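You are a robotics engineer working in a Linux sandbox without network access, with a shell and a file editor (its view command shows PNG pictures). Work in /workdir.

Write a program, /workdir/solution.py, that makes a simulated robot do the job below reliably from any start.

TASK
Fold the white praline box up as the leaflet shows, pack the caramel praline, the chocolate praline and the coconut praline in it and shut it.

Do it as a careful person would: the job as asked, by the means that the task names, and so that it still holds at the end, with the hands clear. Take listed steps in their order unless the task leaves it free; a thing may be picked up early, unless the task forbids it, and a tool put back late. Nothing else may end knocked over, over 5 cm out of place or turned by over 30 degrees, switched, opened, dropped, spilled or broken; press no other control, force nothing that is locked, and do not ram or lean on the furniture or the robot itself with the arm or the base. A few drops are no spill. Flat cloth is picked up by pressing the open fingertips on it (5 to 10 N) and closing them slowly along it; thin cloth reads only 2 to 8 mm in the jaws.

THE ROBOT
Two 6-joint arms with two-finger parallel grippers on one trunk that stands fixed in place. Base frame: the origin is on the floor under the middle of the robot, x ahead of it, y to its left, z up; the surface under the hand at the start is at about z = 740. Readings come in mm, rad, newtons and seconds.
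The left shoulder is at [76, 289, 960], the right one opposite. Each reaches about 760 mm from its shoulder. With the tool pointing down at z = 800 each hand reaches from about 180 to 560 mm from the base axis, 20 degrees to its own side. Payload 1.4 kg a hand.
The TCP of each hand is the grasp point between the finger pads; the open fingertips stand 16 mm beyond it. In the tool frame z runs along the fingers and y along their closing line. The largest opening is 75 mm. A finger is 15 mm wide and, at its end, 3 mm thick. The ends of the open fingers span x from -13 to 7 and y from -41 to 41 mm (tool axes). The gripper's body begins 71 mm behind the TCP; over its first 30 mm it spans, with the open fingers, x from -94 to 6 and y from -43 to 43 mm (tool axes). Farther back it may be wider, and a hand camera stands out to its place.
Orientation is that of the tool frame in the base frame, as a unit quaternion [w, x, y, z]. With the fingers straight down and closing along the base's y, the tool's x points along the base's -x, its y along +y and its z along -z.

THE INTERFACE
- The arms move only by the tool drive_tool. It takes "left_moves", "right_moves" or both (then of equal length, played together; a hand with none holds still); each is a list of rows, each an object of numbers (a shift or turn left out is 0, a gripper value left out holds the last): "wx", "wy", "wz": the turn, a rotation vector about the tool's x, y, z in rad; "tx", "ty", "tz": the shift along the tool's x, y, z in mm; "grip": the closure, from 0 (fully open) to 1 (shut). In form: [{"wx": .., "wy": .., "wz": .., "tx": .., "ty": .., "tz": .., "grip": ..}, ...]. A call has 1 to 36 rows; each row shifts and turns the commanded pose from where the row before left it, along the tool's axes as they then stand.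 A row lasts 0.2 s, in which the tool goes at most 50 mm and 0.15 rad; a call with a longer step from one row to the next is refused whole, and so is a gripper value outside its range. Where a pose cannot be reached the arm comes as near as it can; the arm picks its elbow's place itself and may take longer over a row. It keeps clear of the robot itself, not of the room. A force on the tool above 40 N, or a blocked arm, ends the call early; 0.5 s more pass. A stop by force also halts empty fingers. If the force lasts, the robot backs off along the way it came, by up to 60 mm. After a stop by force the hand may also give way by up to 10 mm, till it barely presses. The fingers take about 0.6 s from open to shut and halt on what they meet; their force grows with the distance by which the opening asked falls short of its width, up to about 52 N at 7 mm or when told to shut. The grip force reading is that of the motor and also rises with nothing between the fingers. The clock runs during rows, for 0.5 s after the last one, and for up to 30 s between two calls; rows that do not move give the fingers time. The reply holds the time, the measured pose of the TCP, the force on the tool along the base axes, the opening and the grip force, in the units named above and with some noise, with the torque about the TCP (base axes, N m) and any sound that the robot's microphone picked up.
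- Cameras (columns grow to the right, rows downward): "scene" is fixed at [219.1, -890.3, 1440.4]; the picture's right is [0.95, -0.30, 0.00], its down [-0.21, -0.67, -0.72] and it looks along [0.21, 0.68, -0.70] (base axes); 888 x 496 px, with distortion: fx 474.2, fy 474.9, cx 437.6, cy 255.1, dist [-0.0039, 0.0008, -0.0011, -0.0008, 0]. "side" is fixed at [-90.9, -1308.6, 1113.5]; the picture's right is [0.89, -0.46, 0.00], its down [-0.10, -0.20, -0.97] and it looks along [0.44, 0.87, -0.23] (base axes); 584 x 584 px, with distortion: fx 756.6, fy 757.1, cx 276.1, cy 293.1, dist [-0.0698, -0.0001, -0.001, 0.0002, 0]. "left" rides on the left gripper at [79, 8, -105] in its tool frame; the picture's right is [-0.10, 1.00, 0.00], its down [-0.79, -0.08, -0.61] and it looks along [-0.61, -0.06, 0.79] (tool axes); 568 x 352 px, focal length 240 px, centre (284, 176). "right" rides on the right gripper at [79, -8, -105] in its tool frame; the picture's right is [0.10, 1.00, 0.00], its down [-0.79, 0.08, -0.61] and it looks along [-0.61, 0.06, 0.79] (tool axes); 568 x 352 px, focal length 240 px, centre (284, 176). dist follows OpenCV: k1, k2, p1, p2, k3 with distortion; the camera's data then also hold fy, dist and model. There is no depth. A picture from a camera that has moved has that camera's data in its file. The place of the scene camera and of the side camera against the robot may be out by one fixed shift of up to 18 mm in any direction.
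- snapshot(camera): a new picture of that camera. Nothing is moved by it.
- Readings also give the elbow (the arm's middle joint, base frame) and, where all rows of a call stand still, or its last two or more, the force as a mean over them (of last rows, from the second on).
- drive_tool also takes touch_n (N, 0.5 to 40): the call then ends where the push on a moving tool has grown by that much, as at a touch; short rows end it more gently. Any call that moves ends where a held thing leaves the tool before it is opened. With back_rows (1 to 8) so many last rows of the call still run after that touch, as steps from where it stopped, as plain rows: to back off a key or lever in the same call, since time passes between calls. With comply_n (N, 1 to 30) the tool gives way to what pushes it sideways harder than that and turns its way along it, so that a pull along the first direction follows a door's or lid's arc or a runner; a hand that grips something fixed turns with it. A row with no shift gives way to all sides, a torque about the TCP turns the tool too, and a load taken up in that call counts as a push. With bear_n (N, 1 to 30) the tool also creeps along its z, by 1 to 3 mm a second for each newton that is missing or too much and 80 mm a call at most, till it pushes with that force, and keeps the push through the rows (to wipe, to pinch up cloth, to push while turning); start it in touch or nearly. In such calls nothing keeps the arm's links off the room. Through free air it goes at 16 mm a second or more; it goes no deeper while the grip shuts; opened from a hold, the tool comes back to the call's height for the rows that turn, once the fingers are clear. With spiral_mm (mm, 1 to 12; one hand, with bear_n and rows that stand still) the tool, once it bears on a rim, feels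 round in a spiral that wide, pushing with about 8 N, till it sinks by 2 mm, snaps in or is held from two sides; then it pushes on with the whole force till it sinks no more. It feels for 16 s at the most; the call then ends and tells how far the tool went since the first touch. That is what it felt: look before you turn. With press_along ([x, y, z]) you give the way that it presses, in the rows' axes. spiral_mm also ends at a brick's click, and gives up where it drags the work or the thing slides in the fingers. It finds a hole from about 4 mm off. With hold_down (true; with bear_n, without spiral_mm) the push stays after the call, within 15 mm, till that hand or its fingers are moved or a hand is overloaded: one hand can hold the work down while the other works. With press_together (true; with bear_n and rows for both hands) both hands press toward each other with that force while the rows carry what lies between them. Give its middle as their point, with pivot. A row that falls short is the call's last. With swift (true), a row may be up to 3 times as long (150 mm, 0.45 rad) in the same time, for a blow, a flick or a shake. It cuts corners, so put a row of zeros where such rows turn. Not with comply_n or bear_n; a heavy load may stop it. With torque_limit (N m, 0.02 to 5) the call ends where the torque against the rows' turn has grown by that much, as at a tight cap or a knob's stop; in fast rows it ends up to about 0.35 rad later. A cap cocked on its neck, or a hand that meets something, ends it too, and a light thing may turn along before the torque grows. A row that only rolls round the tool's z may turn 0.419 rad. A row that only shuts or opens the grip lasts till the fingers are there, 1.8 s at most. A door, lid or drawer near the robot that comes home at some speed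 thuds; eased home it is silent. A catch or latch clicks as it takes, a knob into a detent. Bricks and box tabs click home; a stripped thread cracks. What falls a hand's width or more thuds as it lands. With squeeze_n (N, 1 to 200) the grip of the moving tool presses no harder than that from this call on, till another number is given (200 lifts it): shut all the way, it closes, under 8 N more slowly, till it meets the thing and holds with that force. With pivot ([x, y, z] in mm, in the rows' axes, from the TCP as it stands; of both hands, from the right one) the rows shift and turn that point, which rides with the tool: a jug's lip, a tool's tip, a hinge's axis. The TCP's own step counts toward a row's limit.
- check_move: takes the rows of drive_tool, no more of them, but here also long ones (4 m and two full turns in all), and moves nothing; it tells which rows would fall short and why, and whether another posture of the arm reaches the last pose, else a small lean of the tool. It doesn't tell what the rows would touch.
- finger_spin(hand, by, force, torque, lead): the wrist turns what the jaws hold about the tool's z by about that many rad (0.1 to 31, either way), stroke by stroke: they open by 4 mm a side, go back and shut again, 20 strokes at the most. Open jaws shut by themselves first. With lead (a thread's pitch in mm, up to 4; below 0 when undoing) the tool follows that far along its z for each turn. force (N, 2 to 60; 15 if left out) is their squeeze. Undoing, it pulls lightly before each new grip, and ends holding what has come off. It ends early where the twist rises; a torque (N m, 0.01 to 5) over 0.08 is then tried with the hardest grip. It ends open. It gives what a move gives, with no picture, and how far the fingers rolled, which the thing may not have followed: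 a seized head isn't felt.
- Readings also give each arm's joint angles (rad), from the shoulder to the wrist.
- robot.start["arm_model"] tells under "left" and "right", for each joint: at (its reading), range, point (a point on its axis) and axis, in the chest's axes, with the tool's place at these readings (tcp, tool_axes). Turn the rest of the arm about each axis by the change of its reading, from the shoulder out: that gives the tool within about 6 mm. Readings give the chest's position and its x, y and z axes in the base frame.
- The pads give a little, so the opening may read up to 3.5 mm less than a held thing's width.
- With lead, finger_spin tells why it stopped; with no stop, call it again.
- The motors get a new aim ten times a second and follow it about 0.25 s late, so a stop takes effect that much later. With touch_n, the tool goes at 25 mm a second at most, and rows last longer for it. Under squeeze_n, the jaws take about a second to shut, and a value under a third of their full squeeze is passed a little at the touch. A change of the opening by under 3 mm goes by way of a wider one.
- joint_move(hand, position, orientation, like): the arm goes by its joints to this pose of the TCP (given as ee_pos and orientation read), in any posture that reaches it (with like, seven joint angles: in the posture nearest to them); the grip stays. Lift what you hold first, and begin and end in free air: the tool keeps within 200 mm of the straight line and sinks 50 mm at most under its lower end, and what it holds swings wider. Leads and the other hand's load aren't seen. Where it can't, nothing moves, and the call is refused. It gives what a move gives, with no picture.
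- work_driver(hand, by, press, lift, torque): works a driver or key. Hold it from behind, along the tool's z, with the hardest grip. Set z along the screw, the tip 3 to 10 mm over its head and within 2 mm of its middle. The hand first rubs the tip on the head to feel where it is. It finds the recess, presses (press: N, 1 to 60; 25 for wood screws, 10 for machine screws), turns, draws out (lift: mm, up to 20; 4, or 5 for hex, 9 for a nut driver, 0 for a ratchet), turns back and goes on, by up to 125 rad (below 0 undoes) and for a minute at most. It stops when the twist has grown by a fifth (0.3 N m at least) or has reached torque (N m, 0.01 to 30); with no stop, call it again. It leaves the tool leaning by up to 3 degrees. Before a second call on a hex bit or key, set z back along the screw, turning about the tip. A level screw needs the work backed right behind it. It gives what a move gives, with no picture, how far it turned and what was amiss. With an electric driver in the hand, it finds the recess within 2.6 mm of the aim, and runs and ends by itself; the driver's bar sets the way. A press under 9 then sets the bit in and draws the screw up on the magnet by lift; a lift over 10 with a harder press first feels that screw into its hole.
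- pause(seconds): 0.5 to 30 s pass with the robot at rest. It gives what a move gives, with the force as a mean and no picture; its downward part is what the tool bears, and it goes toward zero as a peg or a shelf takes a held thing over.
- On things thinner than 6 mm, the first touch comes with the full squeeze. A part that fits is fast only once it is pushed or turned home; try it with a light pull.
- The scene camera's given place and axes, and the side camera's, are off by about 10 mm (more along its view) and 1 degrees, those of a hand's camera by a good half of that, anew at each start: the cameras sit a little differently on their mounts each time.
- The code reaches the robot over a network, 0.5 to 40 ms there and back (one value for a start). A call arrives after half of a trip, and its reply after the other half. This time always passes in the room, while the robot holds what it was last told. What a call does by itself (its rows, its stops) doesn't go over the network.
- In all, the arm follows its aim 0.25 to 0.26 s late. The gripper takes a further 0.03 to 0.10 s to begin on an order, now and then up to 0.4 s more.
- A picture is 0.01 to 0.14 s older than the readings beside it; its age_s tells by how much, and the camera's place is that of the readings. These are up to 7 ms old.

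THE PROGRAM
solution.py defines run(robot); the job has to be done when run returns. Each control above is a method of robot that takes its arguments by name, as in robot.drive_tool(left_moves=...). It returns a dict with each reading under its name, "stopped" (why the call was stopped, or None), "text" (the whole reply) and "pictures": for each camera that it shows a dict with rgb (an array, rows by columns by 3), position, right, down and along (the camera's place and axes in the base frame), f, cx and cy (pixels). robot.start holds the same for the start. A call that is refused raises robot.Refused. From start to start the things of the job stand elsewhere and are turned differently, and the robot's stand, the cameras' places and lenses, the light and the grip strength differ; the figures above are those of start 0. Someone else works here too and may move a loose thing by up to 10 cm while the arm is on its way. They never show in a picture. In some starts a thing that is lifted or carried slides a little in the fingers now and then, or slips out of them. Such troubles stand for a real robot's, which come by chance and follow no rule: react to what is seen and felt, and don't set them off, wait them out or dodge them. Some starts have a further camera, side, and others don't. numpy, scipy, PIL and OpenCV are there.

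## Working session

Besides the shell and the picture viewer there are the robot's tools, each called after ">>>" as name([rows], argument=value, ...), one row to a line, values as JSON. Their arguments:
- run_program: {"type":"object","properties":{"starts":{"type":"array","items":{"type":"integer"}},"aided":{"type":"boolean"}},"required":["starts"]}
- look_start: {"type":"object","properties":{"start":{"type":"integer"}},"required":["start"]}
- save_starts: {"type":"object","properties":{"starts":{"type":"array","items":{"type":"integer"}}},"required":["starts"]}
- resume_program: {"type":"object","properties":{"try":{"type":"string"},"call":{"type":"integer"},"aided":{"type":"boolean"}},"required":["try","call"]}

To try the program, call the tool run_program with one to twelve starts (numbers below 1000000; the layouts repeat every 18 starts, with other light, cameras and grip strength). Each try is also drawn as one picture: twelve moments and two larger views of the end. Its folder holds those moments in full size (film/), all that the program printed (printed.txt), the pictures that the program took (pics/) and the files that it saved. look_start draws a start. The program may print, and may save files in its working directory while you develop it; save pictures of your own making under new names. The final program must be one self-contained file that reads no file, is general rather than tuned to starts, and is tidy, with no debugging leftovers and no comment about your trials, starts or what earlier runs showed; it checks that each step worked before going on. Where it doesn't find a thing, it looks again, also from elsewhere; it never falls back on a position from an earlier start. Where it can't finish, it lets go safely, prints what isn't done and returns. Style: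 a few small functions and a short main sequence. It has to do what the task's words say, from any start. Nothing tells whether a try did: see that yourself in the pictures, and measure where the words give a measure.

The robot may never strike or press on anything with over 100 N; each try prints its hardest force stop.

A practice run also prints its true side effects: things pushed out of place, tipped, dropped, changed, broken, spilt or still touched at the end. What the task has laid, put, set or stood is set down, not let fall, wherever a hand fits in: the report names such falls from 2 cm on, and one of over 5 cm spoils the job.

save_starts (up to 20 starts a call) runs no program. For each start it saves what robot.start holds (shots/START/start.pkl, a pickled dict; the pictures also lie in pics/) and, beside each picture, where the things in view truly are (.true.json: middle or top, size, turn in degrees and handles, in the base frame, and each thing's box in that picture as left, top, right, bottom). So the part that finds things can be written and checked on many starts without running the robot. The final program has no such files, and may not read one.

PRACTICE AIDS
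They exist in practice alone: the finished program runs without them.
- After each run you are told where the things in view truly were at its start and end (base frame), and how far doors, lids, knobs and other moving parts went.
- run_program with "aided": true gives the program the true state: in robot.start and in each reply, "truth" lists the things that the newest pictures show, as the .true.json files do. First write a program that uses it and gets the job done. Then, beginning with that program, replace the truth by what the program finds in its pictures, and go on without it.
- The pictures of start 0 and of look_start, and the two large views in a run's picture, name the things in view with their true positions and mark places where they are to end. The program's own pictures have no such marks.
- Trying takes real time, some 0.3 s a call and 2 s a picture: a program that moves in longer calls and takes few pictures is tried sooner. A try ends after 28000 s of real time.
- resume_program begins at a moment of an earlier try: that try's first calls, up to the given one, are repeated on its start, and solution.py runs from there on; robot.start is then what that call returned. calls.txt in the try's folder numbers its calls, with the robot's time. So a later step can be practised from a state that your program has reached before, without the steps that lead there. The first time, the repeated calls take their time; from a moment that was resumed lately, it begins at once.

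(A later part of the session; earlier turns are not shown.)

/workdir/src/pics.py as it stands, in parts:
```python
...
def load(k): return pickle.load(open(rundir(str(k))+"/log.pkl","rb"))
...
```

```bash
cd /workdir/src && ls -la && cat p1_arm.py
```

```text
total 72
drwxr-xr-x 2 agent agent  4096 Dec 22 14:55 .
drwxr-xr-x 9 agent agent  4096 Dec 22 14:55 ..
-rw-r--r-- 1 agent agent  4173 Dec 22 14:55 dev.py
-rw-r--r-- 1 agent agent  2358 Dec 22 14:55 fake.py
-rw-r--r-- 1 agent agent   680 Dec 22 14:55 main.py
-rwxr-xr-x 1 agent agent   737 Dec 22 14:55 mk.py
-rwxr-xr-x 1 agent agent   222 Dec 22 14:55 out.sh
-rw-r--r-- 1 agent agent 11468 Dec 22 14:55 p1_arm.py
-rw-r--r-- 1 agent agent  2668 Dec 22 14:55 p2_box.py
-rw-r--r-- 1 agent agent   922 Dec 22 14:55 p3_truth.py
-rw-r--r-- 1 agent agent  8310 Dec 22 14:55 p4_task.py
-rwxr-xr-x 1 agent agent  1414 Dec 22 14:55 pics.py
-rw-r--r-- 1 agent agent    12 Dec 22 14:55 vis.txt
"""Folds the praline box, packs the three pralines and shuts it.

Units are mm, degrees and newtons. A hand's pose is that of the point between its fingertips.
"""
from collections import namedtuple

import cv2
import numpy as np
from numpy.linalg import inv, norm
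from scipy.optimize import least_squares
from scipy.spatial.transform import Rotation

TABLE = 740.0
DOWN = np.diag([1.0, -1.0, -1.0])


class Failed(Exception):
    """A step of the job could not be done."""


# ---------------------------------------------------------------- geometry

def cos(degrees):
    return np.cos(np.radians(degrees))


def sin(degrees):
    return np.sin(np.radians(degrees))


def rotation(vector):
    return cv2.Rodrigues(np.array(vector, float))[0]


def rotvec(matrix):
    return Rotation.from_matrix(matrix).as_rotvec()


def turn(x=0, y=0, z=0):
    return rotation(np.radians([x, y, z]))


def pose(point=(0, 0, 0), axes=np.eye(3)):
    frame = np.eye(4)
    frame[:3, :3], frame[:3, 3] = axes, point
    return frame


def carry(frame, points):
    return np.asarray(points, float) @ frame[:3, :3].T + frame[:3, 3]


def apart(a, b):
    """The shift and the rotation vector from pose a to pose b, in a's axes."""
    change = inv(a) @ b
    return change[:3, 3], rotvec(change[:3, :3])


def blend(a, b, share):
    shift, twist = apart(a, b)
    return a @ pose(shift * share, rotation(twist * share))


# ---------------------------------------------------------------- arms

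JOINTS = [0, 1, 3, 4, 5, 6]
FINGERTIP = pose([0, 0, 16])
SERVO = np.array([78, 78, 78, 13, 13, 13.0])             # N m/rad
FLEX = np.radians([0.05, 0.05, 0.12, 0.6, 0.6, 0.6])     # rad/(N m), not in the readings
LAG = np.array([6.5, 14, 12, 11, 19, 11]) / 1000         # rad lost to friction
NO_FORCE = np.zeros(3)

Step = namedtuple("Step", "pose gap force", defaults=[None, NO_FORCE])


class Arm:
    """One soft arm, commanded in true fingertip poses and pushing forces."""

    def __init__(self, robot, name):
        self.robot, self.name, self.reply = robot, name, robot.start
        model = robot.start["arm_model"][name]
        chest = pose(robot.start["chest position"], np.transpose(robot.start["chest axes"]))
        self.zero, self.limits = np.array(model["at"])[JOINTS], np.array(model["range"])[JOINTS]
        self.points = carry(chest, model["point"])[JOINTS]
        self.axes = [chest[:3, :3] @ axis / norm(axis) for axis in np.array(model["axis"])[JOINTS]]
        self.tool = chest @ pose(model["tcp"], rotation(rotvec(np.transpose(model["tool_axes"])))) @ FINGERTIP
        self.base, self.offsets = np.eye(4), np.zeros(6)
        self.command = self.chain(self.joints())[0]
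        self.gap, self.closure = self.opening(), 0.0
        self.aim, self.force, self.lead = self.command, NO_FORCE, np.zeros(6)

    def joints(self):
        return np.array(self.reply[self.name + "_joint angles"])[JOINTS]

    def opening(self):
        return self.reply[self.name + "_opening"]

    def chain(self, joints):
        """The hand's pose, and a point and the axis of each joint."""
        frame, points, axes = np.eye(4), [], []
        for point, axis, angle in zip(self.points, self.axes, joints - self.zero):
            points.append(carry(frame, point))
            axes.append(frame[:3, :3] @ axis)
            spin = rotation(axis * angle)
            frame = frame @ pose(point - spin @ point, spin)
        return frame @ self.tool, np.array(points), np.array(axes)

    def solve(self, goal, joints=None):
        """True joint angles for a true pose, and how far they are from their limits (below 0: no reach)."""
        goal, joints = inv(self.base) @ goal, np.array(self.zero if joints is None else joints)
        for _ in range(40):
            hand, points, axes = self.chain(joints)
            error = np.r_[(goal[:3, 3] - hand[:3, 3]) / 300, rotvec(goal[:3, :3] @ hand[:3, :3].T)]
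            if abs(error).max() < 2e-4:
                joints[5] = (joints[5] + np.pi) % (2 * np.pi) - np.pi
                return joints, min(*(joints - self.limits[:, 0]), *(self.limits[:, 1] - joints), joints[2] - 0.25)
            slope = np.hstack([np.cross(axes, hand[:3, 3] - points) / 300, axes])
            change = np.linalg.solve(slope @ slope.T + 1e-4 * np.eye(6), slope @ error)
            joints += change * min(1, 0.4 / abs(change).max())
            joints[2] = np.clip(joints[2], 0.25, 3.1)
        return joints, -1

    def reaches(self, goal, margin=0.05):
        corners = carry(goal, [[x, y, z] for x in (-90, 0) for y in (-50, 50) for z in (-105, -165, -235)] + [[95, 0, -125]])
        on_platform = (corners[:, 0] < 165) & (corners[:, 2] < 925) & (corners[:, 2] > 835)
        return not on_platform.any() and self.solve(goal)[1] > margin

    def sag(self, joints):
        """How far the arm's weight bends each joint beyond its reading."""
        hand, points, axes = self.chain(joints)
        centres = [*(points[1:4] + points[2:5]) / 2, points[4], carry(hand, [-37, 0, -145])]
        torque = np.zeros(6)
        for count, (centre, kg) in enumerate(zip(centres, (1.47, 0.98, 0.47, 0.4, 0.95)), 2):
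            torque[:count] -= np.cross(axes[:count], centre - points[:count])[:, 2] * kg * 0.00981
        return FLEX * torque

    def now(self):
        joints = self.joints()
        return self.base @ self.chain(joints + self.offsets + self.sag(joints))[0]

    def order(self, joints, force=NO_FORCE, side=0.0):
        """The pose to command so that the joints come to these true angles while the hand pushes."""
        hand, points, axes = self.chain(joints)
        torque = np.cross(axes, carry(hand, [0, side, 0]) - points) @ force / 1000
        return self.chain(joints - self.offsets - self.sag(joints) + self.lead + torque * (1 / SERVO + FLEX / 2))[0]

    def travel(self, goal, gap=None):
        """Goes through free air by the joints."""
        joints, margin = self.solve(goal)
        if margin < 0:
            raise Failed(f"the {self.name} hand cannot reach {goal[:3, 3].round()}")
        self.lead = np.clip(joints - self.offsets - self.sag(joints) - self.joints(), -LAG, LAG)
        command = self.order(joints)
        tcp = command @ inv(FINGERTIP)
        self.reply = self.robot.joint_move(
            hand=self.name, position=tcp[:3, 3].tolist(), like=np.insert(joints, 2, 0).tolist(),
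            orientation=np.roll(Rotation.from_matrix(tcp[:3, :3]).as_quat(), 1).tolist())
        self.command, self.aim, self.force = command, goal, NO_FORCE
        if gap is not None and abs(gap - self.gap) > 3:
            self.move([Step(goal, gap)])
        self.settle()

    def settle(self):
        """In free air: takes the pose where friction has left the arm as the start of the next move."""
        wanted = self.solve(self.aim, self.joints())[0]
        self.aim = self.now()
        self.lead += wanted - self.solve(self.aim, wanted)[0]

    def move(self, steps, speed=120, spin=28, finger=0, squeeze=None):
        """Follows the steps with one fingertip (finger -1 or 1) or their middle (0).

        With squeeze the jaws press with that force, and a step's gap only tells where the fingers are.
        """
        last = Step(self.aim @ pose([0, finger * self.gap / 2, 0]), self.gap, self.force)
        joints, plan = self.solve(self.aim, self.joints())[0], []
        for step in steps:
            step = step._replace(gap=last.gap) if step.gap is None else step
            shift, twist = apart(last.pose, step.pose)
            seconds = max(norm(shift) / speed, np.degrees(norm(twist)) / spin,
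                          abs(step.gap - last.gap) / (2 * speed), norm(step.force - last.force) / 20)
            for share in np.linspace(0, 1, int(seconds / 0.2 + 2))[1:]:
                gap = last.gap + (step.gap - last.gap) * share
                aim = blend(last.pose, step.pose, share) @ pose([0, -finger * gap / 2, 0])
                before, (joints, margin) = joints, self.solve(aim, joints)
                if margin < 0:
                    raise Failed(f"the {self.name} hand cannot reach {aim[:3, 3].round()}")
                plan.append((aim, joints, joints - before, gap, last.force + (step.force - last.force) * share))
            last = step
        rows = []
        for self.aim, joints, change, self.gap, self.force in plan:
            self.lead = np.clip(self.lead + 5 * change, -LAG, LAG)
            closure = 1.0 if squeeze else float(np.clip(1 - self.gap / 75, 0, 1))
            rows += self.rows_to(self.order(joints, self.force, finger * self.gap / 2), closure)
        self.drive(rows, squeeze)

    def rows_to(self, command, closure):
        start, end, self.command = self.command @ inv(FINGERTIP), command @ inv(FINGERTIP), command
        shift, twist = apart(start, end)
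        way = [blend(start, end, share) for share in np.linspace(0, 1, int(max(norm(shift) / 48, norm(twist) / 0.14)) + 2)]
        rows = [dict(zip(("tx", "ty", "tz", "wx", "wy", "wz"), np.ravel(apart(a, b)).tolist())) for a, b in zip(way, way[1:])]
        if abs(closure - self.closure) > (0 if closure in (0, 1) else 3.1 / 75):
            rows[0]["grip"] = self.closure = closure
        return rows

    def drive(self, rows, squeeze):
        for first in range(0, len(rows), 36):
            self.reply = self.robot.drive_tool(**{self.name + "_moves": rows[first:first + 36]}, squeeze_n=squeeze or 200)
            if self.reply["stopped"] or "out of reach" in self.reply["text"]:
                self.command, self.aim, self.gap = self.chain(self.joints())[0], self.now(), self.opening()
                self.force, self.lead = NO_FORCE, np.zeros(6)
                raise Failed(f"the {self.name} arm was stopped: {self.reply['stopped'] or 'out of reach'}")
        if squeeze:
            self.gap = self.opening()

    def shut(self, squeeze=200, finger=0):
        """Shuts the jaws while one finger, or their middle, stays in place. Gives the width held."""
        before = self.gap
        self.move([Step(self.aim @ pose([0, finger * before / 2, 0]), force=self.force)], finger=finger, squeeze=squeeze)
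        self.aim = self.aim @ pose([0, finger * (before - self.gap) / 2, 0])
        return self.gap

    def wait(self, seconds):
        self.reply = self.robot.pause(seconds=float(np.clip(seconds, 0.5, 30)))

    def withdraw(self, height=110, gap=None):
        """Draws the fingers back to this height over the table, leaning where the reach asks for it."""
        rise = max(TABLE + height - self.aim[2, 3], 0)
        first = pose([0, 0, min(rise, 45)]) @ self.aim
        self.move([Step(self.leaning(first), gap), Step(self.leaning(pose([0, 0, rise]) @ self.aim))])

    def leaning(self, goal, margin=0.05):
        """The pose itself, or else the least lean of it toward the shoulder that is in reach."""
        out = goal[:2, 3] - self.points[0, :2]
        for lean in range(0, 50, 4):
            leant = pose(goal[:3, 3], turn(*np.array([out[1], -out[0]]) * lean / norm(out)) @ goal[:3, :3])
            if self.solve(leant)[1] > margin:
                return leant
        raise Failed(f"the {self.name} hand cannot reach {goal[:3, 3].round()}")

    def approach(self, goal, gap, height=110):
        """Travels to above the pose and comes down to it."""
        self.travel(self.leaning(pose([0, 0, max(TABLE + height - goal[2, 3], 20)]) @ goal))
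        self.move([Step(self.leaning(goal, 0.01), gap)])
        self.settle()
```

```bash
cd /workdir/src && cat p2_box.py p3_truth.py p4_task.py
```

```text
# ---------------------------------------------------------------- the box

# The flat blank in the box's frame: x toward the front wall, y toward the near side.
Panel = namedtuple("Panel", "parent hinge heading width outline")
CARD = 3.0


def whole(half):
    return half + [(x, -y) for x, y in half[::-1]]


PANELS = {
    "front wall": Panel("base", (103.2, 0), 0, 50.2, whole([(103.2, -93.5), (153.4, -93.5)])),
    "wall top": Panel("front wall", (153.4, 0), 0, 6.6, whole([(153.4, -93.5), (160, -93.3)])),
    "inner wall": Panel("wall top", (160, 0), 0, 47, whole(
        [(160, -93.3), (207, -90), (207, -70), (209.5, -68), (209.5, -37), (207, -35)])),
    "back wall": Panel("base", (-100, 0), 180, 50, whole([(-150, -93.5), (-100, -93.5)])),
    "lid": Panel("back wall", (-150, 0), 180, 192.5, whole([(-342.5, -91.8), (-150, -91.8)])),
    "tuck flap": Panel("lid", (-342.5, 0), 180, 41, whole([(-383.4, -75.7), (-342.5, -87)])),
}
for _side, _sign in ("near ", 1), ("far ", -1):
    for _name, _parent, _hinge, _heading, _width, _outline in (
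            ("side", "base", (0, 96.5), 90, 49.8, [(100, 96.5), (100, 146.3), (-96.7, 146.3), (-96.7, 96.5)]),
            ("front ear", _side + "side", (100, 96.5), 0, 60,
             [(100, 98.5), (160.4, 98.5), (160.4, 134), (141, 144.4), (100, 144.4)]),
            ("back ear", _side + "side", (-96.7, 96.5), 180, 57,
             [(-96.7, 144.4), (-133.4, 144.4), (-153.3, 134.4), (-153.3, 98.5), (-96.7, 98.5)]),
            ("wing", "lid", (-255, 91.8), 90, 42,
             [(-155, 91.8), (-160.5, 103.5), (-171, 115), (-184.5, 125), (-200.6, 133.8), (-319.3, 133.8), (-334.8, 91.8)])):
        PANELS[_side + _name] = Panel(_parent, (_hinge[0], _sign * _hinge[1]), _sign * _heading, _width,
                                      [(x, _sign * y) for x, y in _outline][::_sign])


def crease(name):
    """A flat panel's crease in the box's frame: x across it and outward, z up."""
    return pose([*PANELS[name].hinge, CARD / 2], turn(z=PANELS[name].heading))


class Box:
    """Where the box is thought to lie, and the angle of each crease."""

    def __init__(self):
        self.state = dict.fromkeys(["x", "y", "heading", *PANELS], 0.0)

    def __getitem__(self, name):
        return self.state[name]

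    def frame(self, name="base"):
        """Takes the flat blank's coordinates of a panel to the room."""
        if name == "base":
            return pose([self["x"], self["y"], TABLE], turn(z=self["heading"]))
        return self.hinge(name) @ pose(axes=turn(y=-self[name])) @ inv(crease(name))

    def hinge(self, name):
        return self.frame(PANELS[name].parent) @ crease(name)


class Cell:
    def __init__(self, robot):
        self.robot, self.box = robot, Box()
        self.left, self.right = Arm(robot, "left"), Arm(robot, "right")
        for a in (self.left,self.right):
            x=np.array(CALX[a.name]); P0=pose(a.points[0]); a.base=P0@pose(x[12:15],turn(*x[15:18]))@inv(P0)
            g=np.array([0,10,5.5,.3,0,0]); a.offsets=np.radians(x[6:12]+np.array([.1,.1,.1,.6,.6,.6])*(1+x[18:24])*g)-FLEX*g; a.aim=a.now()
    def look(self, arm):
        self.robot.snapshot(camera=arm.name); self.box.state.update({k:v for k,v in TRUE.items() if k!='tilt'})
CALX={'left': [-2.21, -0.34, 3.31, 0.14, 0.25, 0.13, 0.17, -0.52, -0.94, 0.36, 0.86, 3.65, 0.04, -0.51, -2.49, -0.04, -0.37, -0.02, -0.0, -0.46, 0.78, -0.2, -0.04, -0.02], 'right': [2.84, 1.48, -7.01, 0.01, -0.2, -0.23, 0.19, 0.54, -0.93, -0.59, 0.64, 0.7, -2.77, 0.56, -1.25, 0.01, -0.82, 0.02, -0.0, -0.88, 0.19, 0.19, 0.33, -0.01]}

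# ---------------------------------------------------------------- folding

class Section:
    """The upright plane across a crease in which a hand works, its jaws closing across the crease.

    x runs outward from the crease and z up from it; roll leans the hand inward.
    """

    def __init__(self, hinge, outer, lean=0):
        self.hinge, self.outer = hinge, outer
        self.axes = turn(x=lean) @ turn(z=90 * outer) @ DOWN

    def at(self, x, z, roll, gap=None, down=0, inward=0):
        return Step(self.hinge @ pose([x, 0, z], turn(y=-roll) @ self.axes), gap, self.hinge[:3, :3] @ [-inward, 0, -down])

    def place(self, arm, finger=0):
        return carry(inv(self.hinge) @ arm.now(), [0, finger * arm.opening() / 2, 0])[[0, 2]]

    def roll_limit(self, arm, rolls):
        reached = rolls[0]
        for roll in rolls[1:]:
            if not arm.reaches(self.at(30 if roll < 0 else -20 * sin(roll), 15, roll).pose, 0.04):
                break
            reached = roll
        return reached


def section_for(arm, hinge):
    """The way to stand over a crease that leaves the most roll, with its outward and inward limits."""
    choices = []
    for outer in (-1, 1):
        section = Section(hinge, outer)
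        choices.append((section, section.roll_limit(arm, range(0, -21, -4)), section.roll_limit(arm, range(0, 61, 4))))
    return max(choices, key=lambda choice: choice[2] - choice[1])


def prise(arm, section, width, top):
    """Pins the card beside a flat flap's crease, squeezes the flap's edge and rolls it up off the table."""
    inner, pin = -section.outer, -5
    arm.approach(section.at(pin + width / 2 + 7, 18, -4).pose, width + 14)
    arm.move([section.at(pin, 0.5, -4), section.at(pin, 0.5, -4, down=21)], 40, finger=inner)
    for roll in (11, top):
        arm.move([section.at(pin, 0.5, -4.5, width + 8, 21)], 30, finger=inner)
        pin = width - 1 - arm.shut(18, inner)
        if pin > 8:
            break
        arm.move([section.at(pin, 1.5, min(roll, 20), down=21), section.at(pin, 1.5, roll, down=min(21, 28 - roll / 3))],
                 finger=inner, squeeze=18)
        arm.move([section.at(pin, 1.5, roll * 0.8, width + 10, 10)], 40, finger=inner)
    arm.move([section.at(pin, 1.5, 10, width + 14, 4), section.at(pin, 35, 5)], 80, finger=inner)


def take_flap(arm, section, width, angle, least_roll):
    """Slips one finger under a raised flap and shuts, which stands it up between the pads.

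    Gives the hand's roll and how far the fingertips are from the crease.
    """
    roll = max(least_roll, angle - 90)
    across, along = np.array([cos(roll), sin(roll)]), np.array([-sin(roll), cos(roll)])
    flap = np.array([cos(angle), sin(angle)])
    for radius in range(14, int(width)):
        inner = radius * flap + [0, 2]
        gap = (width * flap - inner) @ across
        if (inner + gap * across)[1] > 0.5:
            break
    middle, depth = inner + gap / 2 * across, (width * flap - inner) @ along
    arm.move([section.at(*middle + (depth + 12) * along, roll, gap + 16)])
    arm.settle()
    arm.move([section.at(*middle, roll)], 50)
    arm.move([section.at(*middle, roll, gap, 2), section.at(*(width - depth) * along, roll, 0, 6)], 25)
    if not 1 < arm.shut() < 7:
        raise Failed("the flap is not between the fingers")
    return roll, np.clip(section.place(arm)[1] / cos(roll), 10, width - 5)


def let_go_of_flap(arm, section, width, radius, angle, least_roll):
    """Rolls back to where the flap comes to rest, opens and draws the fingers off it."""
    roll = max(least_roll, angle - 88)
    arm.move([section.at(-radius * sin(roll), radius * cos(roll), roll, down=2)], squeeze=200)
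    arm.move([section.at(-radius * sin(roll), radius * cos(roll), roll, 50)])
    arm.withdraw(85)


def rest_angle(folded, seconds):
    """The angle that a crease keeps after it was held folded for a while."""
    return folded * (0.5 + 0.042 * np.log(seconds + 1.5))


def fold_flap(cell, name, wanted, along=0):
    """Folds a flap that lies on the table over, till it stays up at the wanted angle."""
    arm, width = cell.right, PANELS[name].width
    for _ in range(5):
        cell.look(arm)
        if cell.box[name] > wanted - 8:
            return
        section, least, most = section_for(arm, cell.box.hinge(name) @ pose([0, along, 0]))
        if cell.box[name] < 12:
            prise(arm, section, width, min(most, 42))
            continue
        roll, radius = take_flap(arm, section, width, cell.box[name], least)
        arm.move([section.at(-radius * sin(r), radius * cos(r), r, down=6) for r in np.linspace(roll, most, 7)], squeeze=200)
        cell.look(arm)
        seconds = next((s for s in range(1, 30) if rest_angle(cell.box[name], s) > wanted), 30) if cell.box[name] > most + 80 else 0
        arm.wait(seconds)
        let_go_of_flap(arm, section, width, radius, rest_angle(cell.box[name], seconds), least)
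    raise Failed(f"the {name} does not stay up")


def slide_blank(cell, x, y):
    """Drags the flat blank by pressing on it. The fingers slip a little, so they go farther."""
    arm = cell.right
    for _ in range(5):
        cell.look(arm)
        shift = np.array([x - cell.box["x"], y - cell.box["y"], 0])
        if norm(shift) < 15:
            return
        start = cell.box.frame() @ pose([-80, 0, CARD], turn(z=90) @ DOWN)
        start, way = pose(-0.2 * shift) @ start, shift / norm(shift)
        end, down = pose(1.3 * shift) @ start, np.array([0, 0, -8.0])
        arm.approach(pose([0, 0, 15]) @ start, 70, 60)
        arm.move([Step(start), Step(start, force=down), Step(start, force=down + 5 * way), Step(end, force=down + 5 * way),
                  Step(end, force=down / 2), Step(pose([0, 0, 40]) @ end)], 55)
    raise Failed("the blank does not slide")


def hold_down(arm, point, heading, lean, newtons=14):
    """Presses the card on the table with open fingers, leaning toward the heading."""
    spot = arm.leaning(pose(point, turn(z=heading) @ turn(y=lean) @ DOWN), 0.15)
    arm.approach(pose([0, 0, 15]) @ spot, 70)
    arm.move([Step(spot), Step(spot, force=newtons * (spot[:3, 2] + [0, 0, -1]) / 2)], 50)


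def release(arm):
    arm.move([Step(arm.aim)])
    arm.withdraw()


def sweep_ear(cell, arm, name, folded, seconds):
    """Pushes an ear round its upright crease with the shut fingers."""
    box, panel = cell.box, PANELS[name]
    end, side = np.sign(panel.hinge)
    heading = box["heading"] + side * (45 if end > 0 else 135)

    def beside(angle, off):
        point = carry(box.hinge(name) @ pose(axes=turn(y=-angle)), [40, 29 * end * side, -off])
        return pose(point, turn(z=heading) @ DOWN)

    axes = max((arm.leaning(beside(angle, 20), 0.12)[:3, :3] for angle in (box[name], 90, folded)), key=lambda a: a[2, 2])
    path = [pose(beside(angle, 6)[:3, 3], axes) for angle in np.linspace(box[name], folded, 12)]
    start = pose(beside(box[name], 26)[:3, 3], axes)
    arm.approach(pose([0, 0, 32]) @ start, 0, 85)
    arm.move([Step(start)] + [Step(p) for p in path], 70)
    cell.look(arm)
    arm.wait(seconds)
    arm.move([Step(pose(beside(angle, 8)[:3, 3], axes)) for angle in np.linspace(folded, 85, 4)], 70)
    arm.withdraw(85)
    cell.look(arm)


def raise_front(cell):
    """Takes the inner wall and lifts it till the front wall stands against the ears."""
    arm, width = cell.right, PANELS["wall top"].width + PANELS["inner wall"].width
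    for _ in range(4):
        cell.look(arm)
        section, least, most = section_for(arm, cell.box.hinge("wall top"))
        angle = cell.box["wall top"] + 0.88 * cell.box["inner wall"]
        if angle > 11:
            break
        prise(arm, section, width, min(most, 50))
    roll, radius = take_flap(arm, section, width, angle, least)
    section = Section(cell.box.hinge("front wall"), section.outer)

    def at(wall, roll, down, inward):
        return section.at(50 * cos(wall) - radius * sin(roll), 50 * sin(wall) + radius * cos(roll), roll, None, down, inward)

    arm.move([at(88 * s, roll + (50 - roll) * s, 3 + 5 * s, 4 * s) for s in np.linspace(0, 1, 9)], 60, squeeze=200)
    cell.look(arm)
    arm.wait(5)
    arm.move([at(70, 25, 4, 1), at(52, -8, 1, 0)], 60, squeeze=200)
    arm.move([Step(arm.aim, 50)])
    arm.withdraw(130)
    cell.look(arm)
```

```bash
cd /workdir/src && cat dev.py main.py mk.py fake.py out.sh pics.py
```

```text
# ---------------------------------------------------------------- DEV
import pickle, base64, sys, traceback, time
STATE=None
SHORT={'near side':'NS','far side':'FS','near front ear':'NF','far front ear':'FF','near back ear':'NB','far back ear':'FB','front wall':'FW','wall top':'WT','inner wall':'IW','back wall':'BW','lid':'LID','near wing':'NW','far wing':'FG','tuck flap':'TF'}
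def tname(n): return n.replace('white praline box ','').replace('right','near').replace('left','far').replace('lid wing','wing').replace('lid flap','tuck flap')
OUT=[]; LOG=[]; TRUE={}; THINGS={}; CK={}; CELL=[]; OLD=[v+'0' for v in SHORT.values()]
def say(*a): OUT.append(' '.join(map(str,a)))
def f3(v): return ','.join(str(round(float(x))) for x in v)
def changes():
    now=['%.0f,%.0f'%(TRUE.get('x',0),TRUE.get('y',0)),'h%.0f'%TRUE.get('heading',0),'t%.0f'%TRUE.get('tilt',0)]+[f"{v}{round(TRUE[k])}" for k,v in SHORT.items() if k in TRUE]
    s=' '.join(x for x in now if x not in OLD); OLD[:]=now; return s
def note(r):
    for t in r.get('truth',[]):
        n=tname(t['name']); THINGS[n]=t
        if n in SHORT: TRUE[n]=t['now']
        if n=='white praline box':
            h=(t['yaw']-90)%360; TRUE.update(x=t['centre'][0]-1.5*cos(h),y=t['centre'][1]-1.5*sin(h),heading=h,tilt=t['tilt'])
class Spy:
    def __init__(s,robot): s.r=robot; s.start=robot.start; s.Refused=robot.Refused; s.n=0
    def __getattr__(s,name):
        def call(**k):
            st=[f for f in traceback.extract_stack() if f.name not in('call','drive','move','run','main','<module>','<lambda>') and 'solution' in f.filename]
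            tag='/'.join(f.name[:9] for f in st[-2:] if f.name not in('travel',) or 1)
            s.n+=1
            try: r=getattr(s.r,name)(**k)
            except s.r.Refused as e: say(s.n,tag,'REFUSED',str(e)[:200]); raise
            note(r); e=dict(n=s.n,name=name,tag=tag,r={a:b for a,b in r.items() if a!='text'},true=dict(TRUE)); LOG.append(e)
            h=k.get('hand') or ('left' if 'left_moves' in k else 'right' if 'right_moves' in k else None)
            ex=[l for l in r.get('text','').split('\n') if l and not l.startswith(('left_','right_','chest','clock','left joints','right joints','stops so'))] if name!='snapshot' else []
            if h and CELL:
                a=getattr(CELL[0],h); a.reply=r; B=turn(z=TRUE.get('heading',CELL[0].box['heading'])); now=a.now(); e['cmd']=a.command; e['h']=h
                say(s.n,tag,h[0],*(('e',f3(B.T@(now[:3,3]-a.aim[:3,3])),'F',f3(B.T@r[h+'_force'])) if name=='drive_tool' else ()),'g%.0f'%a.opening(),'|',changes(),*ex)
            else:
                c=changes()
                if c or ex: say(s.n,name[:5],k.get('seconds',''),'|',c,*ex)
            return r
        return call
def dump(cell): return pickle.dumps(dict(arms={h:{k:v for k,v in getattr(cell,h).__dict__.items() if k not in('robot','reply')} for h in('left','right')},box=cell.box.__dict__,cell={k:v for k,v in cell.__dict__.items() if k not in('robot','left','right','box')},TRUE=TRUE,THINGS=THINGS,n=cell.robot.n))
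def ck(name=''):
    c=CELL[0]; CK[c.robot.n]=dump(c); say('== ck',c.robot.n,name,'t=%.0f'%max(c.left.reply['clock'],c.right.reply['clock']),'cpu %.0f'%time.process_time())
def run(robot):
    spy=Spy(robot)
    try:
        if STATE:
            S=pickle.loads(base64.b64decode(STATE)); cell=Cell.__new__(Cell); cell.robot=spy; cell.box=Box(); cell.box.__dict__.update(S['box']); cell.__dict__.update(S['cell']); TRUE.update(S['TRUE']); THINGS.update(S['THINGS']); spy.n=S['n']
            for h in('left','right'):
                a=Arm.__new__(Arm); a.__dict__.update(S['arms'][h],robot=spy,reply=robot.start); setattr(cell,h,a)
        else: cell=Cell(spy)
        note(robot.start); changes(); LOG.append(dict(n=spy.n,name='start',tag='',r=robot.start,true=dict(TRUE))); CELL.append(cell); main(cell)
    except Exception: say('EXC',traceback.format_exc().split('\n')[-2],[f"{f.name}:{f.lineno}" for f in traceback.extract_tb(sys.exc_info()[2])])
    finally:
        if CELL: ck('end')
        pickle.dump(LOG,open('log.pkl','wb')); pickle.dump(CK,open('ck.pkl','wb')); open('out.txt','w').write('\n'.join(OUT)+'\n')
def park(arm): s=1 if arm.name=='left' else -1; arm.travel(pose([330,s*330+(0 if s>0 else -120),TABLE+190],turn(z=180)@DOWN))
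def main(cell):
    L,R,box=cell.left,cell.right,cell.box
    park(L); slide_blank(cell,405,-170); ck()
    fold_flap(cell,'far side',88,-20); ck()
    fold_flap(cell,'near side',86,20); ck()
    hold_down(R,carry(box.frame(),[-200,0,CARD]),box['heading']+150,10)
    for n in('far front ear','near front ear'): sweep_ear(cell,L,n,158,5)
    release(R); ck()
    hold_down(L,carry(box.frame(),[170,20,CARD]),box['heading']+20,20)
    for n in('far back ear','near back ear'): sweep_ear(cell,R,n,160,6)
    release(L); park(L); ck()
    raise_front(cell)
#!/usr/bin/env python3
import sys,pickle,base64,os,glob
os.chdir('/workdir/src')
def rundir(k):
    ds=sorted(glob.glob('/workdir/runs/*'),key=lambda d:(int(os.path.basename(d).split('_')[0]),d))
    return [d for d in ds if d.endswith(k)][0] if '_' in k else ds[int(k)] if int(k)<0 else [d for d in ds if int(os.path.basename(d).split('_')[0])==int(k)][0]
def source(): return ''.join(open(f).read() for f in('p1_arm.py','p2_box.py',os.environ.get('V',open('vis.txt').read().strip()),'p4_task.py','dev.py','main.py'))
if __name__=='__main__':
    src=source()
    if len(sys.argv)>2: src+='\nSTATE=%r\n'%base64.b64encode(pickle.load(open(rundir(sys.argv[1])+'/ck.pkl','rb'))[int(sys.argv[2])])
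    open('../solution.py','w').write(src)
# dry run: perfect arm, scripted truth
import sys,pickle,os,numpy as np
G={}; exec(compile(open('/workdir/solution.py').read(),'solution.py','exec'),G); globals().update({k:G[k] for k in('pose','rotation','Arm','FINGERTIP','Rotation')})
st=pickle.load(open('/workdir/shots/13/start.pkl','rb'))
class Fake:
    Refused=RuntimeError
    def __init__(s):
        s.start=st; s.r=dict(st,text='',stopped=None); s.r.pop('pictures'); s.A={h:Arm(s,h) for h in('left','right')}; s.t=0
        if G['STATE']:
            S=pickle.loads(G['base64'].b64decode(G['STATE']))
            for h,a in s.A.items(): s.set(h,S['arms'][h]['command'])
            s.start=dict(s.r)
        else: G['TRUE'].update(x=405,y=-170,heading=90)
    def set(s,h,C):
        a=s.A[h]; a.command=C; q,m=a.solve(C,np.array(s.r[h+'_joint angles'])[G['JOINTS']])
        if m<0: q,m=a.solve(C)
        if m<0: G['say']('CMD out of reach',h,C[:3,3].round(),np.degrees(q).round())
        else: s.r[h+'_joint angles']=list(np.insert(q,2,0))
    def drive_tool(s,**k):
        import traceback; fn=[f.name for f in traceback.extract_stack()]
        for h,a in s.A.items():
            for r in k.get(h+'_moves',[]):
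                t=[r[a] for a in('tx','ty','tz')]; w=[r[a] for a in('wx','wy','wz')]; assert np.linalg.norm(t)<=50 and np.linalg.norm(w)<=.15
                s.set(h,a.command@np.linalg.inv(FINGERTIP)@pose(t,rotation(w))@FINGERTIP); s.r['clock']+=.2
                if 'grip' in r: s.r[h+'_opening']=max(75*(1-r['grip']),48 if 'prise' in fn or 'pick' in fn else 3)
        s.r['clock']+=.5; return dict(s.r)
    def joint_move(s,hand,position,orientation,like):
        s.r[hand+'_joint angles']=like; s.set(hand,pose(position,Rotation.from_quat(np.roll(orientation,-1)).as_matrix())@FINGERTIP); s.r['clock']+=2.5; return dict(s.r)
    def pause(s,seconds): s.r['clock']+=seconds; return dict(s.r)
    def snapshot(s,camera):
        f=sys._getframe()
        while f:
            if f.f_code.co_name in('fold_flap','raise_front'): n=f.f_locals.get('name','inner wall'); G['TRUE'][n]={None:0,0:18,18:140,140:88,88:88}[G['TRUE'].get(n) if G['TRUE'].get(n) in(0,18,140,88) and n in s.__dict__ else None]; s.__dict__[n]=1
            f=f.f_back
        return dict(pictures={camera:None})
os.chdir('/tmp'); G['run'](Fake()); os.system('grep -E "CMD|EXC|== ck" out.txt | head -20')
#!/bin/bash
for x in $(ls -d /workdir/runs/* | sort -V | tail -${2:-1}); do echo $x; grep -E "${1:-.}" $x/out.txt | grep -v -E 'travel [lr] g[0-9]* \| $|(approach|withdraw) [lr] .*\| $'; tail -5 $x/printed.txt; done; date
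#!/usr/bin/env python3
import sys,pickle,cv2,numpy as np,os; from mk import rundir
def load(k): return pickle.load(open(rundir(str(k))+"/log.pkl","rb"))
def mont(ims,cols,name='a'):
    h=max(i.shape[0] for i in ims); w=max(i.shape[1] for i in ims)
    ims=[np.pad(i,((0,h-i.shape[0]),(0,w-i.shape[1]),(0,0))) for i in ims]
    while len(ims)%cols: ims.append(ims[0]*0)
    cv2.imwrite(f'/workdir/view/{name}.png',np.vstack([np.hstack(ims[k:k+cols]) for k in range(0,len(ims),cols)]))
if __name__=='__main__':
    cv2.imwrite('/workdir/view/a.png',np.zeros((8,8,3),np.uint8))
    L=load(sys.argv[1]); cols,w=int(sys.argv[2]),int(sys.argv[3]); ims=[]
    for a in sys.argv[4:] or ['1-9999']:
        a,_,c=a.partition(':'); lo,_,hi=a.partition('-')
        for e in L:
            if not int(lo)<=e['n']<=int(hi or lo): continue
            for n,p in (e['r'].get('pictures') or {}).items():
                if os.environ.get('C') and n not in os.environ['C']: continue
                im=p['rgb'][...,::-1]
                if c: k=[int(x) for x in c.split(',')]; im=im[k[1]:k[3],k[0]:k[2]]
                s=w/im.shape[1]; im=cv2.resize(im,(w,int(im.shape[0]*s)),interpolation=cv2.INTER_CUBIC if s>1 else cv2.INTER_AREA)
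                im=(255*(im/255.)**float(os.environ.get('G',0.85))).astype(np.uint8)
                cv2.putText(im,f"{e['n']} {n}",(4,14),0,0.5,(0,160,0),1); ims.append(im)
    mont(ims,cols)
```

View /workdir/start0/pics/000_scene.png

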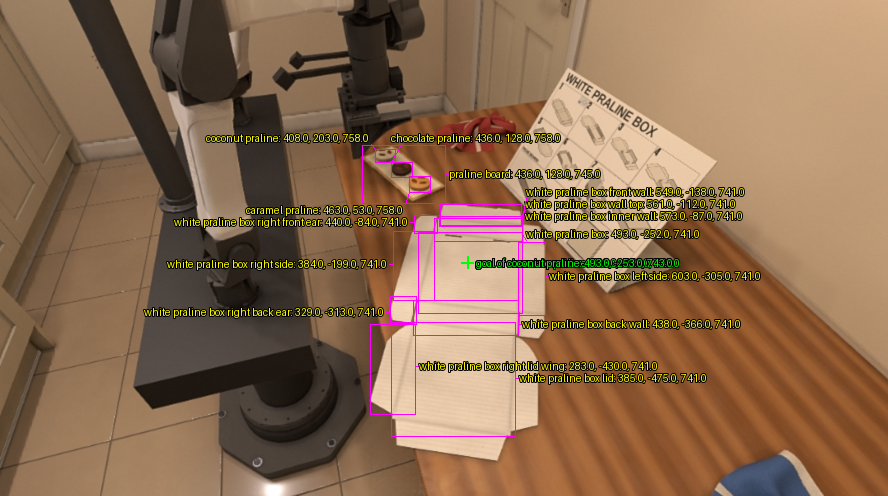

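```bash
cd /workdir && ls; ls runs view dev; python3 -c "
import json
t=json.load(open('shots/13/pics/000_scene.true.json'))
for x in (t if isinstance(t,list) else t.get('things',t)): print(x)
" | cut -c1-330
```

```text
dev
pics
runs
shots
solution.py
src
start0
view
dev:
cal.pkl
cal1.py
cal2.py
cal3.py
cal4.py
cal5.py
calx.pkl
e.py
e0.py
e1.py
e_side.py
fake.py
last.sh
lib0.py
lib1.py
mk.py
mont.py
pics.py
reach.py
util.py
vis0.py

runs:
002_start1
003_start13
004_start13
005_start13
006_start13
007_start13
008_start13
009_start13
010_start13
011_start13
012_start13
012_start16
013_start13
014_start13
015_start13
016_start13
017_start13
018_start13
019_start13
020_start13

view:
a.png
s.png
scenes0.png
scenes1.png
scenes2.png
{'name': 'white praline box', 'centre': [404.0, -51.0, 741.0], 'size': [193.0, 203.0, 3.0], 'yaw': 179.0, 'tilt': 0, 'foot_top_z': [740.0, 743.0], 'box': [375, 254, 481, 319]}
{'name': 'caramel praline', 'centre': [478.0, 294.0, 758.0], 'size': [54.0, 52.0, 17.0], 'yaw': -86.0, 'tilt': 0, 'foot_top_z': [750.0, 767.0], 'box': [443, 184, 465, 199]}
{'name': 'white praline box inside', 'top': [404.0, -53.0, 743.0], 'size': [166.0, 166.0], 'yaw': 179.0}
{'name': 'chocolate praline', 'centre': [398.0, 289.0, 758.0], 'size': [54.0, 52.0, 17.0], 'yaw': -46.0, 'tilt': 0, 'foot_top_z': [750.0, 767.0], 'box': [409, 186, 432, 200]}
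{'name': 'coconut praline', 'centre': [318.0, 283.0, 758.0], 'size': [54.0, 52.0, 17.0], 'yaw': -6.0, 'tilt': 0, 'foot_top_z': [750.0, 767.0], 'box': [376, 188, 399, 203]}
{'name': 'white praline box right side', 'centre': [283.0, -50.0, 741.0], 'moves': 'turns', 'axis': [0.01, 1.0, 0.0], 'pivot': [308.0, -50.0, 741.0], 'now': 0.0, 'shut_open': [90.0, 0.0], 'box': [348, 256, 380, 319]}
{'name': 'praline board', 'centre': [398.0, 289.0, 745.0], 'size': [100.0, 240.0, 10.0], 'yaw': 94.0, 'tilt': 0, 'foot_top_z': [740.0, 750.0], 'box': [370, 183, 474, 212]}
{'name': 'white praline box right front ear', 'centre': [284.0, 78.0, 741.0], 'handles': [[288.0, 100.0, 741.0]], 'moves': 'turns', 'axis': [1.0, -0.01, 0.0], 'pivot': [283.0, 49.0, 741.0], 'now': -0.0, 'shut_open': [90.0, 0.0], 'box': [357, 240, 380, 257]}
{'name': 'white praline box right back ear', 'centre': [281.0, -176.0, 741.0], 'handles': [[286.0, -197.0, 741.0]], 'moves': 'turns', 'axis': [-1.0, 0.01, 0.0], 'pivot': [281.0, -148.0, 741.0], 'now': 0.0, 'shut_open': [90.0, 0.0], 'box': [347, 317, 373, 340]}
{'name': 'white praline box inner wall', 'centre': [406.0, 132.0, 741.0], 'handles': [[406.0, 149.0, 741.0]], 'moves': 'turns', 'axis': [1.0, -0.01, 0.0], 'pivot': [406.0, 108.0, 741.0], 'now': 0.0, 'shut_open': [90.0, 0.0], 'box': [382, 226, 469, 240]}
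{'name': 'white praline box front wall', 'centre': [405.0, 76.0, 741.0], 'moves': 'turns', 'axis': [1.0, -0.01, 0.0], 'pivot': [405.0, 51.0, 741.0], 'now': -0.0, 'shut_open': [90.0, 0.0], 'box': [380, 240, 473, 255]}
{'name': 'white praline box wall top', 'centre': [406.0, 104.0, 741.0], 'moves': 'turns', 'axis': [1.0, -0.01, 0.0], 'pivot': [406.0, 101.0, 741.0], 'now': -0.0, 'shut_open': [90.0, 0.0], 'box': [382, 239, 469, 242]}
{'name': 'white praline box back wall', 'centre': [403.0, -178.0, 741.0], 'moves': 'turns', 'axis': [-1.0, 0.01, 0.0], 'pivot': [403.0, -152.0, 741.0], 'now': -0.0, 'shut_open': [90.0, 0.0], 'box': [373, 316, 482, 338]}
{'name': 'white praline box left side', 'centre': [526.0, -52.0, 741.0], 'moves': 'turns', 'axis': [-0.01, -1.0, 0.0], 'pivot': [501.0, -52.0, 741.0], 'now': 0.0, 'shut_open': [90.0, 0.0], 'box': [473, 254, 507, 316]}
{'name': 'white praline box right lid wing', 'centre': [290.0, -301.0, 741.0], 'handles': [[276.0, -313.0, 741.0]], 'moves': 'turns', 'axis': [0.01, 1.0, 0.0], 'pivot': [310.0, -298.0, 741.0], 'now': 0.0, 'shut_open': [90.0, 0.0], 'box': [344, 339, 376, 418]}
{'name': 'white praline box left front ear', 'centre': [527.0, 75.0, 741.0], 'handles': [[517.0, 98.0, 741.0]], 'moves': 'turns', 'axis': [1.0, -0.01, 0.0], 'pivot': [527.0, 46.0, 741.0], 'now': -0.0, 'shut_open': [90.0, 0.0], 'box': [472, 239, 496, 255]}
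```

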